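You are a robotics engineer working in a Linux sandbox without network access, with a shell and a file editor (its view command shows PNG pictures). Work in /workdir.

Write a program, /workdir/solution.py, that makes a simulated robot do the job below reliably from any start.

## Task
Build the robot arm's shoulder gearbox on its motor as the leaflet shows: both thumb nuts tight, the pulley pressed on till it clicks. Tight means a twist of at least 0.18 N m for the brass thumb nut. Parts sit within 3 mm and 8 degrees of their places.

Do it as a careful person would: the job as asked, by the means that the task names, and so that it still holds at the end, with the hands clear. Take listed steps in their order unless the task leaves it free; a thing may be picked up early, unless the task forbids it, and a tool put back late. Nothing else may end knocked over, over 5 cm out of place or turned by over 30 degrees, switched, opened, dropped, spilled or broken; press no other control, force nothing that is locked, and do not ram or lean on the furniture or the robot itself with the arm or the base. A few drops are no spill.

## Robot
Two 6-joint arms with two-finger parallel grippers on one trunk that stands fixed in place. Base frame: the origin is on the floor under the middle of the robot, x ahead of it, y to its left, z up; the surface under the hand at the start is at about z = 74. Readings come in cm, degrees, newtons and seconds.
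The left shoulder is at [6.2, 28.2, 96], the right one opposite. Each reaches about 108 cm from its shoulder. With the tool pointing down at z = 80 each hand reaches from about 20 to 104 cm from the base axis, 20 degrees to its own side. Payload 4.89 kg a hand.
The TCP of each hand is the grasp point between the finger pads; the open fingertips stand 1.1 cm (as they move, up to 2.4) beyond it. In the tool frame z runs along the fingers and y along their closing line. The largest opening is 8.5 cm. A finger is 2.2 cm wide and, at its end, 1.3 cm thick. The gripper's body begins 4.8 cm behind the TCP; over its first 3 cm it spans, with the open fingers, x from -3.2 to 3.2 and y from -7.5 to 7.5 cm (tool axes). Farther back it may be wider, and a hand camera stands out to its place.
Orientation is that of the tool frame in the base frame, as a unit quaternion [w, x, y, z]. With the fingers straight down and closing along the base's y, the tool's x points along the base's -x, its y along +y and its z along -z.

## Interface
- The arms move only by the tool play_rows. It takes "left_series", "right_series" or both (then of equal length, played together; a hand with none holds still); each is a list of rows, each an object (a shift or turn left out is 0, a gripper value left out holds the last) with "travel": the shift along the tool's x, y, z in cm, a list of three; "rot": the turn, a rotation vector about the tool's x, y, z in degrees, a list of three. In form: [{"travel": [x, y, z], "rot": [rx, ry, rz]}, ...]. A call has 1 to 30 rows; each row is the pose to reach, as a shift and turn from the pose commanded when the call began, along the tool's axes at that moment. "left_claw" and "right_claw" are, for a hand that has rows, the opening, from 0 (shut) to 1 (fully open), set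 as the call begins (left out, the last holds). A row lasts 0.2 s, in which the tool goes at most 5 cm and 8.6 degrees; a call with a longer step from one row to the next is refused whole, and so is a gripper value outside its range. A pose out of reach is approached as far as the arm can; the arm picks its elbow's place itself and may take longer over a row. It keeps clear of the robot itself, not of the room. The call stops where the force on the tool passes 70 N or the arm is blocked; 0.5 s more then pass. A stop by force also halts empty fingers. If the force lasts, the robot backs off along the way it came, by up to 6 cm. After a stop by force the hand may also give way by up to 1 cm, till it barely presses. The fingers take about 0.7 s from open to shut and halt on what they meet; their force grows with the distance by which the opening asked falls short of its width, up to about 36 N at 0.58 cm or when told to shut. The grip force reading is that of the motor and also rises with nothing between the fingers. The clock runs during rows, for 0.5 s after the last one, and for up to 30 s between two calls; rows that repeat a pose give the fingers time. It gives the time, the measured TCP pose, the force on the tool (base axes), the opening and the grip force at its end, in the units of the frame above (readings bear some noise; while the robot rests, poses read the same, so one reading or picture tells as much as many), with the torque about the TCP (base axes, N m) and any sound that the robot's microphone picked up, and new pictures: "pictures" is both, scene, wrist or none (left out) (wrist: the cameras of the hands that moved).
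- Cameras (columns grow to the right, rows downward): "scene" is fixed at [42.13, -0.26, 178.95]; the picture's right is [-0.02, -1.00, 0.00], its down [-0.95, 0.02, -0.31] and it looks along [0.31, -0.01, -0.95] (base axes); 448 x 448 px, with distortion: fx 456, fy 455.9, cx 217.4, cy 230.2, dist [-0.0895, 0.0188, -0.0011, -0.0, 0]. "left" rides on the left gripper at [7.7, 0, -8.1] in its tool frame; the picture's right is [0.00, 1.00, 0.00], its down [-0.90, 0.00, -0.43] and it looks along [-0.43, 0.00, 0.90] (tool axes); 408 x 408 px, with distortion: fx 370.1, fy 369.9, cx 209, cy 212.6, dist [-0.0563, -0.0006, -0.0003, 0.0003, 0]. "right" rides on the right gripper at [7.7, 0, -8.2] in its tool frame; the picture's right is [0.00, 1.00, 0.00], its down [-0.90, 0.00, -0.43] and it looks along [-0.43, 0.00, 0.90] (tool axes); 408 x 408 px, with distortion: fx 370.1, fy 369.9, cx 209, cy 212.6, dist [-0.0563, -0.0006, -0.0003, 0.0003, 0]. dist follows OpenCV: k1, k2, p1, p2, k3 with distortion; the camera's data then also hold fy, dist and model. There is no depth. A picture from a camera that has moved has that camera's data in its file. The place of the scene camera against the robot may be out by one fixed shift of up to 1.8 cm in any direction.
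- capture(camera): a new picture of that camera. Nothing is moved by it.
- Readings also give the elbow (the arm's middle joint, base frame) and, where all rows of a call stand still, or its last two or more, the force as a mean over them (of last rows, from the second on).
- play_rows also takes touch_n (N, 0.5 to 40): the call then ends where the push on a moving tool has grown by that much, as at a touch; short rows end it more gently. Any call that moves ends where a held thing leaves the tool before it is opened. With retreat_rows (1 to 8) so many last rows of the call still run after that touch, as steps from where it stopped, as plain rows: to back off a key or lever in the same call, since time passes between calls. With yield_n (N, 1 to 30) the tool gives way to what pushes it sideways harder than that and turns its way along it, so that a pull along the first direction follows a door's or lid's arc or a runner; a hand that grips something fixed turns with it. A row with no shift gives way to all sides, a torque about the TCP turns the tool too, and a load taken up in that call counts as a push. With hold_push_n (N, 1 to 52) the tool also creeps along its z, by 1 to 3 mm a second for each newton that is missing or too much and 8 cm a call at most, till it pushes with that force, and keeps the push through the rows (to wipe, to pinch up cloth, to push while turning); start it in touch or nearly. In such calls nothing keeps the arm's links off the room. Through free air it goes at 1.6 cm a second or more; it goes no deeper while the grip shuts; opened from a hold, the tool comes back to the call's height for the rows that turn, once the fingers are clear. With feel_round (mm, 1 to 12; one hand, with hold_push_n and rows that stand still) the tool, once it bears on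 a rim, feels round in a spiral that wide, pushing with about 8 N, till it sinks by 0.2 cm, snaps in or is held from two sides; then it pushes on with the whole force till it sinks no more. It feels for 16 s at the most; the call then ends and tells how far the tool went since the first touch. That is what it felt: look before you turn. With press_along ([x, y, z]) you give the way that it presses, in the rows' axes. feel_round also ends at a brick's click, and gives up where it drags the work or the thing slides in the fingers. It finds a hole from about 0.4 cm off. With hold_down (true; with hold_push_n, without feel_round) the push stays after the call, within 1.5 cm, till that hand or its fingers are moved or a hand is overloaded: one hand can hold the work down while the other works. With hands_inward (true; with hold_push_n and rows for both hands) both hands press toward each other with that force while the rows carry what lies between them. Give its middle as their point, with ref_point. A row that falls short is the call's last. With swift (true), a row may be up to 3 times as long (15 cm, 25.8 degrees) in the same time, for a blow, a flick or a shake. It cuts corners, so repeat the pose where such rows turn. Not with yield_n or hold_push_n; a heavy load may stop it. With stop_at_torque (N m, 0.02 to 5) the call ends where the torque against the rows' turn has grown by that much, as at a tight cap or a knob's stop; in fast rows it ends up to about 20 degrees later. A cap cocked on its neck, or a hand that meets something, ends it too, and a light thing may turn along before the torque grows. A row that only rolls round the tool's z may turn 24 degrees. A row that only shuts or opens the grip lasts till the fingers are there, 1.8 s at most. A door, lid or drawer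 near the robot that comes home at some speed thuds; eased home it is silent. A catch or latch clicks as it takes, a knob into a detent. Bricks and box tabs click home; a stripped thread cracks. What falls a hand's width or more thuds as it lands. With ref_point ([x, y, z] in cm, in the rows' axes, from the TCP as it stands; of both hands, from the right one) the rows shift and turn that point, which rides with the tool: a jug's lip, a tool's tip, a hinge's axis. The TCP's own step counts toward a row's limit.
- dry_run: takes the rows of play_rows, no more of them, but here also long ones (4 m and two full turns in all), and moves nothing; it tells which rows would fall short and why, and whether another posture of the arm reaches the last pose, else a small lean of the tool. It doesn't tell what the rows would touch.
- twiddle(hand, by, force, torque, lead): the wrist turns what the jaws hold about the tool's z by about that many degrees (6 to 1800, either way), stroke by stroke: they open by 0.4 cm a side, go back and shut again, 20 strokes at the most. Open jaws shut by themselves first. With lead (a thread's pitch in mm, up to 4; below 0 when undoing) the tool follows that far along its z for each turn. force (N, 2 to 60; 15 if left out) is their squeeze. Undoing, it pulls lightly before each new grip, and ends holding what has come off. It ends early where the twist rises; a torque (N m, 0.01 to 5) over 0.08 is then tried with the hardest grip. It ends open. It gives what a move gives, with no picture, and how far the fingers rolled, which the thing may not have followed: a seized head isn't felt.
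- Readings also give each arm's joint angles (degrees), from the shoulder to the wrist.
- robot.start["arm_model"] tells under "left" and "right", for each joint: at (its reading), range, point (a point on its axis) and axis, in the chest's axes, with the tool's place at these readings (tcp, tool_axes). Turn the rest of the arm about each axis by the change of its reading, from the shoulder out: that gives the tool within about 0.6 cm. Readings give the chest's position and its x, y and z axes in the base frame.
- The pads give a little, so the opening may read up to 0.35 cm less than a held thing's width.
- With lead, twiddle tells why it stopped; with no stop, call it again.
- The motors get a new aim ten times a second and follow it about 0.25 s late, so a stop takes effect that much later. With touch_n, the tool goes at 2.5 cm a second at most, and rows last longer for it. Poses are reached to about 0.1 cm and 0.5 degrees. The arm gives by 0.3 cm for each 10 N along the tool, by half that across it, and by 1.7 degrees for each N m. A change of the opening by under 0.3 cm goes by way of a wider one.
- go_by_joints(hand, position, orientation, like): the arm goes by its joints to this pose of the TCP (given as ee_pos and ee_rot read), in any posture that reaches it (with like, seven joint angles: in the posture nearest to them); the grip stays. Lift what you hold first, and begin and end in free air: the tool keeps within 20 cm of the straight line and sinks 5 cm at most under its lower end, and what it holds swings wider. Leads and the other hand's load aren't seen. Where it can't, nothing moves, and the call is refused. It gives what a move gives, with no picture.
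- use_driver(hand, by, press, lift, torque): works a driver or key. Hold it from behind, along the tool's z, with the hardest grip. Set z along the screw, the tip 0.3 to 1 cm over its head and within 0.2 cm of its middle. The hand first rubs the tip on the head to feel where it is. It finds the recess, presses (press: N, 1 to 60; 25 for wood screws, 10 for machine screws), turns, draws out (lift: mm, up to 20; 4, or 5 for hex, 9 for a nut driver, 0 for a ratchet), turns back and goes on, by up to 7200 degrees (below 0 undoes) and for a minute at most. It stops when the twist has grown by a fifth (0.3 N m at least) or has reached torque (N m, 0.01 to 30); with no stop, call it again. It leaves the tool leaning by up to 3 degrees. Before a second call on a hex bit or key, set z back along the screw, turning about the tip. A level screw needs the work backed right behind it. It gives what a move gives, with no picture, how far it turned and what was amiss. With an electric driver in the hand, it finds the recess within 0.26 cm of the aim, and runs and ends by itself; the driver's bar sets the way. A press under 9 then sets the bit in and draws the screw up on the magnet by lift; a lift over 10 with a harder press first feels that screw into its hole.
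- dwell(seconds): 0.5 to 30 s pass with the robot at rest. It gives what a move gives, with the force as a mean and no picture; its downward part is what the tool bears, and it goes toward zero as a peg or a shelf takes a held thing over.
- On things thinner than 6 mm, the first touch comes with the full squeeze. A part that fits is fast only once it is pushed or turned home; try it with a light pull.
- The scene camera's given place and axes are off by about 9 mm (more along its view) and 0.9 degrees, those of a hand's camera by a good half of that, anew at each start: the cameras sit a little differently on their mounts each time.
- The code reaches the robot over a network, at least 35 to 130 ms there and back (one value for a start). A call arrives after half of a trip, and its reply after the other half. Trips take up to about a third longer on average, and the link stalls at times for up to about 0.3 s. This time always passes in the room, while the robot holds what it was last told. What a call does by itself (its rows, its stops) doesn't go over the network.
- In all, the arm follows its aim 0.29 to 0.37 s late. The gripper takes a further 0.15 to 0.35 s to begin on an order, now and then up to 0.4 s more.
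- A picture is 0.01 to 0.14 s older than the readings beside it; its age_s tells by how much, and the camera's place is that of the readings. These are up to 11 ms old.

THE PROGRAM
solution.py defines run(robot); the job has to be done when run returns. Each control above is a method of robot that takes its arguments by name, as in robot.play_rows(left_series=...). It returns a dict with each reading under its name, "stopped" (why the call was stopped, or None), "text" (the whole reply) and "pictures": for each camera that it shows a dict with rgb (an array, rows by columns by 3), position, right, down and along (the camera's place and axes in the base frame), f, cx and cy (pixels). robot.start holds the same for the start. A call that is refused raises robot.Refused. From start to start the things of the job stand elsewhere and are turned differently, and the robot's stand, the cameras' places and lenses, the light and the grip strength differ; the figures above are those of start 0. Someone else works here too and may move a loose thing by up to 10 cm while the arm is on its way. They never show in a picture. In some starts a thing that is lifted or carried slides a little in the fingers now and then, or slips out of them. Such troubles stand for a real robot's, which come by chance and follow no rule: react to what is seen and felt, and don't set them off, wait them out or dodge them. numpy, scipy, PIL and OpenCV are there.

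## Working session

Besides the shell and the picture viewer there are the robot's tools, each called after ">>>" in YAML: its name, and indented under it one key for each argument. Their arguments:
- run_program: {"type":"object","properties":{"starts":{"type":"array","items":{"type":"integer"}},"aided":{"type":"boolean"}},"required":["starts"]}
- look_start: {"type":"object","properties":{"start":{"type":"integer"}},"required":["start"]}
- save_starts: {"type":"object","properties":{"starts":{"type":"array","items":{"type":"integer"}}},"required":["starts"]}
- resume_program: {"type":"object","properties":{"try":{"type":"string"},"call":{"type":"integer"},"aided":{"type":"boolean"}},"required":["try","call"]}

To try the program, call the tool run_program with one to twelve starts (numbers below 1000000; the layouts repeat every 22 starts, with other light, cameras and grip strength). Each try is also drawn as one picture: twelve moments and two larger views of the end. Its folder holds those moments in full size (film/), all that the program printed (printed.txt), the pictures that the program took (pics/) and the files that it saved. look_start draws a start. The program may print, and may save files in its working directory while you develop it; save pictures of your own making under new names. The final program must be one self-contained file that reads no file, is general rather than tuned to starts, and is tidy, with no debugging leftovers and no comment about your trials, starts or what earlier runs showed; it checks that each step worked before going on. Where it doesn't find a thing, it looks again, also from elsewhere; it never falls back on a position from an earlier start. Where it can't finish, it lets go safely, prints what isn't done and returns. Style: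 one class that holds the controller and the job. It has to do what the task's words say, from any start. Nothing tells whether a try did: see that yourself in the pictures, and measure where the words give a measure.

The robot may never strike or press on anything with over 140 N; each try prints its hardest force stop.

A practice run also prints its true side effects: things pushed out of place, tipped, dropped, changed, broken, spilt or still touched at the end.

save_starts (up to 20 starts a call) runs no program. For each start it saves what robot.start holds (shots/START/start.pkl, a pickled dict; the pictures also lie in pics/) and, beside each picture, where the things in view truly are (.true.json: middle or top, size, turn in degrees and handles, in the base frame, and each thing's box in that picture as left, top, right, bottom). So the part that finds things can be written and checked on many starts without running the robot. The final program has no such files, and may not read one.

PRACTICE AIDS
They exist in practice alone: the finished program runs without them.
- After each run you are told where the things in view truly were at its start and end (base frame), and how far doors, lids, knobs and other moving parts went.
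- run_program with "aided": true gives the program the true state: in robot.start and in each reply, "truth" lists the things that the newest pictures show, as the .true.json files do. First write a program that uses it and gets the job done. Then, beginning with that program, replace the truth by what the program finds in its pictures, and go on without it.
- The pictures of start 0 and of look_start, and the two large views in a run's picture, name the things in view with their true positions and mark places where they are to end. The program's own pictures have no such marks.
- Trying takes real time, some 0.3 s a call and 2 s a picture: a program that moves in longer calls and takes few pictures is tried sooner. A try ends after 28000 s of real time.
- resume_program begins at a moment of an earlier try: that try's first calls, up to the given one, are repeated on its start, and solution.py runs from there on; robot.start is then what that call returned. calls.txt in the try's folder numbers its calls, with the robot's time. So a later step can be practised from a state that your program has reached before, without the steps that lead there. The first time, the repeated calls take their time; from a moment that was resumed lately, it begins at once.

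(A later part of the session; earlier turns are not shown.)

```bash
cd /workdir/dev && for s in 0 1 2 7 14 15; do echo "== $s"; grep -n -E "heard|pulley at|lowered.*pulley|felt|nut at|twiddle" ../runs/020_start$s/out.txt | cut -c1-420; done | head -90; grep -m1 -A25 "pulley at" ../runs/020_start0/out.txt | cut -c1-400
```

```text
== 0
98:   #441 t=711.1 twiddle l {'hand': 'left', 'by': 1440, 'lead': 1.25, 'torque': 0.3} pos=[81.03, 4.17, 86.69] F=[-0.2, -0.3, 0.0] T=[-0.01, -0.01, 0.01] w=4.12 | fingers rolled: 1040.0 strokes: 7
99:nut at [ 0.089 -0.014  0.451] [-169.901    1.027    0.091]
100:   #442 t=774.9 twiddle l {'hand': 'left', 'by': 1440, 'lead': 1.25, 'torque': 0.3} pos=[80.95, 4.22, 86.36] F=[1.0, -0.2, 0.0] T=[0.02, 0.0, 0.02] w=4.12 | fingers rolled: 900.0 strokes: 6
101:nut at [-0.004 -0.005  0.121] [-169.555    0.612    0.861]
102:   #443 t=810.8 twiddle l {'hand': 'left', 'by': 1440, 'lead': 1.25, 'torque': 0.3} pos=[80.99, 4.21, 86.25] F=[0.1, -0.1, -0.5] T=[0.01, -0.02, -0.02] w=4.12 | fingers rolled: 228.0 strokes: 4 stopped: the twist at the wrist rose to the torque asked for
103:nut at [-0.021 -0.002  0.01 ] [ 4.131 -0.904 -0.377]
112:   #471 t=911.3 twiddle l {'hand': 'left', 'by': 1440, 'lead': 1.25, 'torque': 0.3} pos=[80.96, 15.82, 86.78] F=[0.3, 0.2, -0.6] T=[-0.01, -0.04, 0.0] w=4.17 | fingers rolled: 1060.0 strokes: 7
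113:nut at [-0.116 -0.035  0.55 ] [-159.965   -0.212    0.544]
114:   #472 t=975.2 twiddle l {'hand': 'left', 'by': 1440, 'lead': 1.25, 'torque': 0.3} pos=[80.94, 15.77, 86.63] F=[0.4, -0.7, 0.1] T=[0.02, -0.03, 0.01] w=4.16 | fingers rolled: 900.0 strokes: 6
115:nut at [-0.121 -0.075  0.4  ] [-160.547    0.148    0.49 ]
116:   #473 t=1010.7 twiddle l {'hand': 'left', 'by': 1440, 'lead': 1.25, 'torque': 0.3} pos=[80.97, 15.82, 86.63] F=[0.1, 0.5, -0.2] T=[0.0, 0.0, 0.02] w=4.24 | fingers rolled: 228.0 strokes: 4 stopped: the twist at the wrist rose to the torque asked for
117:nut at [0.056 0.021 0.399] [15.983  0.42  -0.52 ]
166:   #668 t=1311.3 play_rows l {'touch_n': 8.0} pos=[81.06, 9.97, 87.99] F=[-2.5, 0.1, 5.7] T=[-0.01, 0.12, 0.02] w=4.15 | heard: snap
168:lowered 669 pulley [-0.011 -0.013  0.431] [ 0.1 -0.3  1.3] [-19.809   0.285   0.299] 55.1
170:pulley at [ 0.005 -0.014  0.431] time: 1314.9
193:pulley at [ 0.039 -0.02   0.421] time: 1317.2
216:pulley at [ 0.095 -0.049 -0.05 ] time: 1319.5
== 1
130:   #668 t=1222.4 twiddle l {'hand': 'left', 'by': 1440, 'lead': 1.25, 'torque': 0.3} pos=[80.93, -5.83, 86.56] F=[0.1, -0.2, -0.5] T=[0.01, -0.01, -0.01] w=4.15 | fingers rolled: 1040.0 strokes: 7
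131:nut at [-0.074 -0.026  0.32 ] [-179.312   -0.228   -0.116]
132:   #669 t=1285.9 twiddle l {'hand': 'left', 'by': 1440, 'lead': 1.25, 'torque': 0.3} pos=[81.01, -5.82, 86.34] F=[0.6, 0.4, -0.6] T=[-0.02, 0.01, 0.01] w=4.15 | fingers rolled: 900.0 strokes: 6
133:nut at [0.046 0.012 0.1  ] [-179.66     0.575   -0.686]
134:   #670 t=1322.4 twiddle l {'hand': 'left', 'by': 1440, 'lead': 1.25, 'torque': 0.3} pos=[81.02, -5.84, 86.23] F=[0.4, 0.8, -0.4] T=[0.02, 0.02, 0.0] w=4.13 | fingers rolled: 227.0 strokes: 4 stopped: the twist at the wrist rose to the torque asked for
135:nut at [ 0.046 -0.009 -0.01 ] [-11.25   -0.047   0.696]
149:   #721 t=1461.2 twiddle r {'hand': 'right', 'by': 1440, 'lead': 1.25, 'torque': 0.3} pos=[80.97, 5.78, 86.57] F=[0.5, 0.1, 0.3] T=[0.01, 0.02, 0.01] w=4.11 | fingers rolled: 1060.0 strokes: 7
150:nut at [-0.052  0.014  0.39 ] [-130.307    0.289   -0.624]
151:   #722 t=1525.0 twiddle r {'hand': 'right', 'by': 1440, 'lead': 1.25, 'torque': 0.3} pos=[80.96, 5.72, 86.3] F=[-0.5, -0.4, 0.9] T=[0.02, 0.01, 0.0] w=4.11 | fingers rolled: 900.0 strokes: 6
152:nut at [-0.038 -0.06   0.12 ] [-130.354    0.408   -0.064]
153:   #723 t=1560.5 twiddle r {'hand': 'right', 'by': 1440, 'lead': 1.25, 'torque': 0.3} pos=[80.96, 5.8, 86.24] F=[-0.9, -0.3, 0.3] T=[0.0, 0.03, -0.01] w=4.11 | fingers rolled: 202.0 strokes: 4 stopped: the twist at the wrist rose to the torque asked for
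154:nut at [-0.044  0.015  0.06 ] [ 4.585 -0.357  0.33 ]
181:   #814 t=1691.1 play_rows r {'touch_n': 8.0} pos=[80.97, 0.03, 87.86] F=[1.5, 0.6, 0.9] T=[0.02, -0.02, 0.0] w=4.16 | heard: snap stopped in row 3 (right hand): TOUCH
182:lowered 814 pulley [0.015 0.019 0.45 ] [1.5 0.6 0.9] [-4.929 -0.234 -0.105] 41.0
184:pulley at [0.031 0.029 0.441] time: 1693.5
207:pulley at [0.056 0.039 0.441] time: 1695.7
230:pulley at [0.117 0.078 0.351] time: 1698.0
== 2
110:   #540 t=917.4 twiddle l {'hand': 'left', 'by': 1440, 'lead': 1.25, 'torque': 0.3} pos=[85.92, 9.19, 86.61] F=[-0.1, 0.0, 0.5] T=[-0.02, 0.01, 0.01] w=4.19 | fingers rolled: 1060.0 strokes: 7
111:nut at [-0.025 -0.026  0.48 ] [-159.603    0.616    0.46 ]
112:   #541 t=982.5 twiddle l {'hand': 'left', 'by': 1440, 'lead': 1.25, 'torque': 0.3} pos=[85.87, 9.23, 86.35] F=[0.2, 0.1, -0.2] T=[0.02, 0.01, 0.04] w=4.15 | fingers rolled: 900.0 strokes: 6
113:nut at [-0.1    0.026  0.22 ] [-159.964    0.226    0.04 ]
114:   #542 t=1018.6 twiddle l {'hand': 'left', 'by': 1440, 'lead': 1.25, 'torque': 0.3} pos=[85.92, 9.18, 86.32] F=[-0.3, 0.0, -0.2] T=[0.0, -0.02, 0.0] w=4.23 | fingers rolled: 226.0 strokes: 4 stopped: the twist at the wrist rose to the torque asked for
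115:nut at [-0.055 -0.019  0.19 ] [19.    -0.132  0.094]
129:   #595 t=1169.8 twiddle l {'hand': 'left', 'by': 1440, 'lead': 1.25, 'torque': 0.3} pos=[85.92, 20.83, 86.49] F=[0.3, 0.0, 1.0] T=[-0.02, 0.02, 0.01] w=4.15 | fingers rolled: 1050.0 strokes: 7
130:nut at [-0.201 -0.031  0.421] [-159.834   -0.778    0.444]
131:   #596 t=1235.7 twiddle l {'hand': 'left', 'by': 1440, 'lead': 1.25, 'torque': 0.3} pos=[85.91, 20.81, 86.13] F=[0.1, 0.2, -0.7] T=[0.0, -0.02, -0.01] w=4.15 | fingers rolled: 900.0 strokes: 6
132:nut at [-0.208 -0.04   0.061] [-159.381   -0.625    0.236]
133:   #597 t=1272.4 twiddle l {'hand': 'left', 'by': 1440, 'lead': 1.25, 'torque': 0.3} pos=[85.96, 20.81, 86.09] F=[-0.9, -0.2, -0.5] T=[0.0, -0.01, 0.01] w=4.15 | fingers rolled: 226.0 strokes: 4 stopped: the twist at the wrist rose to the torque asked for
134:nut at [-0.012  0.003  0.02 ] [23.54   0.341 -0.514]
144:felt [-0.193 -0.019 -0.   ]
168:   #723 t=1479.5 play_rows l {'touch_n': 8.0} pos=[85.95, 14.98, 87.97] F=[-1.6, 0.4, 6.0] T=[0.02, 0.07, -0.01] w=4.17 | heard: snap
170:lowered 724 pulley [ 0.009 -0.009  0.44 ] [ 0.7 -0.2  1.2] [14.478  0.07   0.355] 45.9
172:pulley at [ 0.015 -0.008  0.43 ] time: 1483.3
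195:pulley at [ 0.031 -0.007  0.43 ] time: 1485.6
218:pulley at [ 0.045 -0.031  0.42 ] time: 1488.0
== 7
116:   #547 t=907.2 twiddle l {'hand': 'left', 'by': 1440, 'lead': 1.25, 'torque': 0.3} pos=[85.99, 4.18, 86.42] F=[0.2, -0.4, 0.0] T=[0.01, 0.0, -0.01] w=4.12 | fingers rolled: 1040.0 strokes: 7
117:nut at [-0.062 -0.026  0.31 ] [-169.556   -0.767   -0.415]
118:   #548 t=972.1 twiddle l {'hand': 'left', 'by': 1440, 'lead': 1.25, 'torque': 0.3} pos=[86.05, 4.17, 86.22] F=[0.2, -0.3, -0.5] T=[0.0, 0.02, 0.0] w=4.12 | fingers rolled: 900.0 strokes: 6
119:nut at [ 0.002 -0.014  0.11 ] [-169.897   -0.614   -0.86 ]
120:   #549 t=1008.7 twiddle l {'hand': 'left', 'by': 1440, 'lead': 1.25, 'torque': 0.3} pos=[86.02, 4.17, 86.18] F=[0.6, 0.2, -0.2] T=[-0.01, 0.0, 0.02] w=4.12 | fingers rolled: 226.0 strokes: 4 stopped: the twist at the wrist rose to the torque asked for
121:nut at [-0.056 -0.017  0.071] [0.121 1.031 0.689]
135:   #599 t=1145.8 twiddle l {'hand': 'left', 'by': 1440, 'lead': 1.25, 'torque': 0.3} pos=[85.96, 15.82, 86.68] F=[-0.2, 1.1, 0.1] T=[-0.04, 0.0, 0.05] w=4.15 | fingers rolled: 1060.0 strokes: 7
136:nut at [-0.081 -0.069  0.461] [-159.607   -0.162    0.902]
137:   #600 t=1211.4 twiddle l {'hand': 'left', 'by': 1440, 'lead': 1.25, 'torque': 0.3} pos=[86.08, 15.8, 86.45] F=[0.6, -0.6, 0.2] T=[0.0, -0.01, 0.02] w=4.14 | fingers rolled: 900.0 strokes: 6
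138:nut at [ 0.035 -0.072  0.23 ] [-159.832   -0.1      0.564]
139:   #601 t=1246.5 twiddle l {'hand': 'left', 'by': 1440, 'lead': 1.25, 'torque': 0.3} pos=[85.97, 15.84, 86.36] F=[-0.4, 0.2, 0.2] T=[-0.01, 0.0, -0.02] w=4.14 | fingers rolled: 200.0 strokes: 4 stopped: the twist at the wrist rose to the torque asked for
140:nut at [ 0.052 -0.046  0.141] [-17.133  -0.25   -0.889]
167:   #691 t=1382.9 play_rows l {'touch_n': 8.0} pos=[85.92, 10.0, 87.97] F=[-0.7, -0.2, 4.8] T=[-0.05, 0.04, 0.02] w=4.14 | heard: snap
169:lowered 692 pulley [0.037 0.001 0.45 ] [-0.2 -0.3  1.2] [9.87  0.333 0.144] 39.2
171:pulley at [ 0.052 -0.003  0.44 ] time: 1386.7
194:pulley at [ 0.075 -0.012  0.431] time: 1389.1
217:pulley at [ 0.125 -0.012 -0.159] time: 1391.4
== 14
34:felt [ 0.049 -0.101 -0.015]
118:   #548 t=940.6 twiddle r {'hand': 'right', 'by': 1440, 'lead': 1.25, 'torque': 0.3} pos=[86.04, -10.78, 86.52] F=[-0.1, 0.1, 0.4] T=[0.01, -0.01, -0.01] w=4.22 | fingers rolled: 1040.0 strokes: 7
119:nut at [0.065 0.065 0.4  ] [-140.015    0.264   -0.391]
120:   #549 t=1006.8 twiddle r {'hand': 'right', 'by': 1440, 'lead': 1.25, 'torque': 0.3} pos=[85.99, -10.8, 86.22] F=[0.2, 0.3, -0.1] T=[0.01, 0.0, 0.02] w=4.22 | fingers rolled: 900.0 strokes: 6
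121:nut at [0.034 0.023 0.1  ] [-139.142    0.282    0.227]
122:   #550 t=1044.7 twiddle r {'hand': 'right', 'by': 1440, 'lead': 1.25, 'torque': 0.3} pos=[85.98, -10.84, 86.27] F=[0.0, -0.4, 0.4] T=[-0.01, 0.02, 0.0] w=4.24 | fingers rolled: 251.0 strokes: 4 stopped: the twist at the wrist rose to the torque asked for
123:nut at [-0.06  -0.031  0.15 ] [16.323 -0.422  0.518]
137:   #600 t=1187.4 twiddle l {'hand': 'left', 'by': 1440, 'lead': 1.25, 'torque': 0.3} pos=[85.98, 0.68, 86.61] F=[-0.5, -0.3, 0.0] T=[0.02, 0.0, 0.01] w=4.12 | fingers rolled: 1070.0 strokes: 7
138:nut at [ 0.05  -0.136  0.42 ] [-169.901    0.198    0.363]
139:   #601 t=1254.4 twiddle l {'hand': 'left', 'by': 1440, 'lead': 1.25, 'torque': 0.3} pos=[85.95, 0.8, 86.39] F=[0.8, -0.4, -0.2] T=[0.01, 0.0, 0.0] w=4.12 | fingers rolled: 900.0 strokes: 6
140:nut at [ 0.003 -0.011  0.2  ] [-169.788   -0.135    0.218]
141:   #602 t=1290.1 twiddle l {'hand': 'left', 'by': 1440, 'lead': 1.25, 'torque': 0.3} pos=[85.98, 0.82, 86.29] F=[-0.2, 0.3, -0.3] T=[-0.03, 0.0, 0.03] w=4.12 | fingers rolled: 200.0 strokes: 4 stopped: the twist at the wrist rose to the torque asked for
142:nut at [-0.039  0.006  0.1  ] [-32.771  -0.382  -0.485]
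169:   #693 t=1425.7 play_rows r {'touch_n': 8.0} pos=[86.0, -4.98, 87.99] F=[-0.5, -0.5, 5.1] T=[0.03, 0.04, 0.04] w=4.15 | heard: snap
171:lowered 694 pulley [0.024 0.005 0.47 ] [ 0.  -0.3  1.1] [12.049 -0.282 -0.606] 30.9
173:pulley at [ 0.038 -0.004  0.46 ] time: 1429.5
pulley at [ 0.005 -0.014  0.431] time: 1314.9
left_ee_pos: [81.05, 9.95, 87.99]
left_ee_rot: [-0.001, 0.172, 0.985, 0.003]
left_force: [-2.2, 1.3, 15.1]
left_mean force: [-2.12, 0.99, 13.17]
left_ft_torque: [-0.01, 0.12, -0.02]
left_grip_width: 4.15
left_grasp_force: 35.6
left_joint angles: [13.8, 50.8, 0.0, 55.0, 105.6, 90.4, -6.0]
left_elbow: [37.89, 33.18, 122.97]
right_ee_pos: [51.99, -55.66, 100.33]
right_ee_rot: [0.003, -0.003, 1.0, -0.002]
right_force: [0.2, -0.6, 0.0]
right_mean force: [0.12, -0.2, 0.21]
right_ft_torque: [0.01, -0.02, 0.03]
right_grip_width: 4.99
right_grasp_force: 0.1
right_joint angles: [-32.8, -0.9, 0.0, 111.9, 111.4, 89.9, -33.1]
right_elbow: [5.96, -41.13, 138.39]
left joints allow a turn about the tool's z of: [170.0, -180.0]
chest position: [-0.05, 0.0, 95.99]
chest axes: [[1.0, 0.0, 0.0005], [0.0, 1.0, 0.0], [-0.0005, 0.0, 1.0]] ['stopped', 'text', 'time', 'left_ee_pos', 'left_ee_rot', 'left_force', 'left_mean force', 'left_ft_torque', 'left_grip_width', 'left_grasp_force', 'left_joint angles', 'left_elbow', 'right_ee_pos', 'right_ee_rot', 'right_force', 'right_mean force', 'right_ft_torque', 'right_grip_width', 'right_grasp_force', 'right_joint angles
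   #671 t=1317.2 play_rows l {'hold_push_n': 22.0} pos=[81.08, 9.95, 87.98] F=[-3.9, -0.2, 21.6] T=[-0.03, 0.14, 0.02] w=4.15 | 
pulley at [ 0.039 -0.02   0.421] time: 1317.2
left_ee_pos: [81.08, 9.95, 87.98]
left_ee_rot: [0.0, 0.172, 0.985, 0.002]
```

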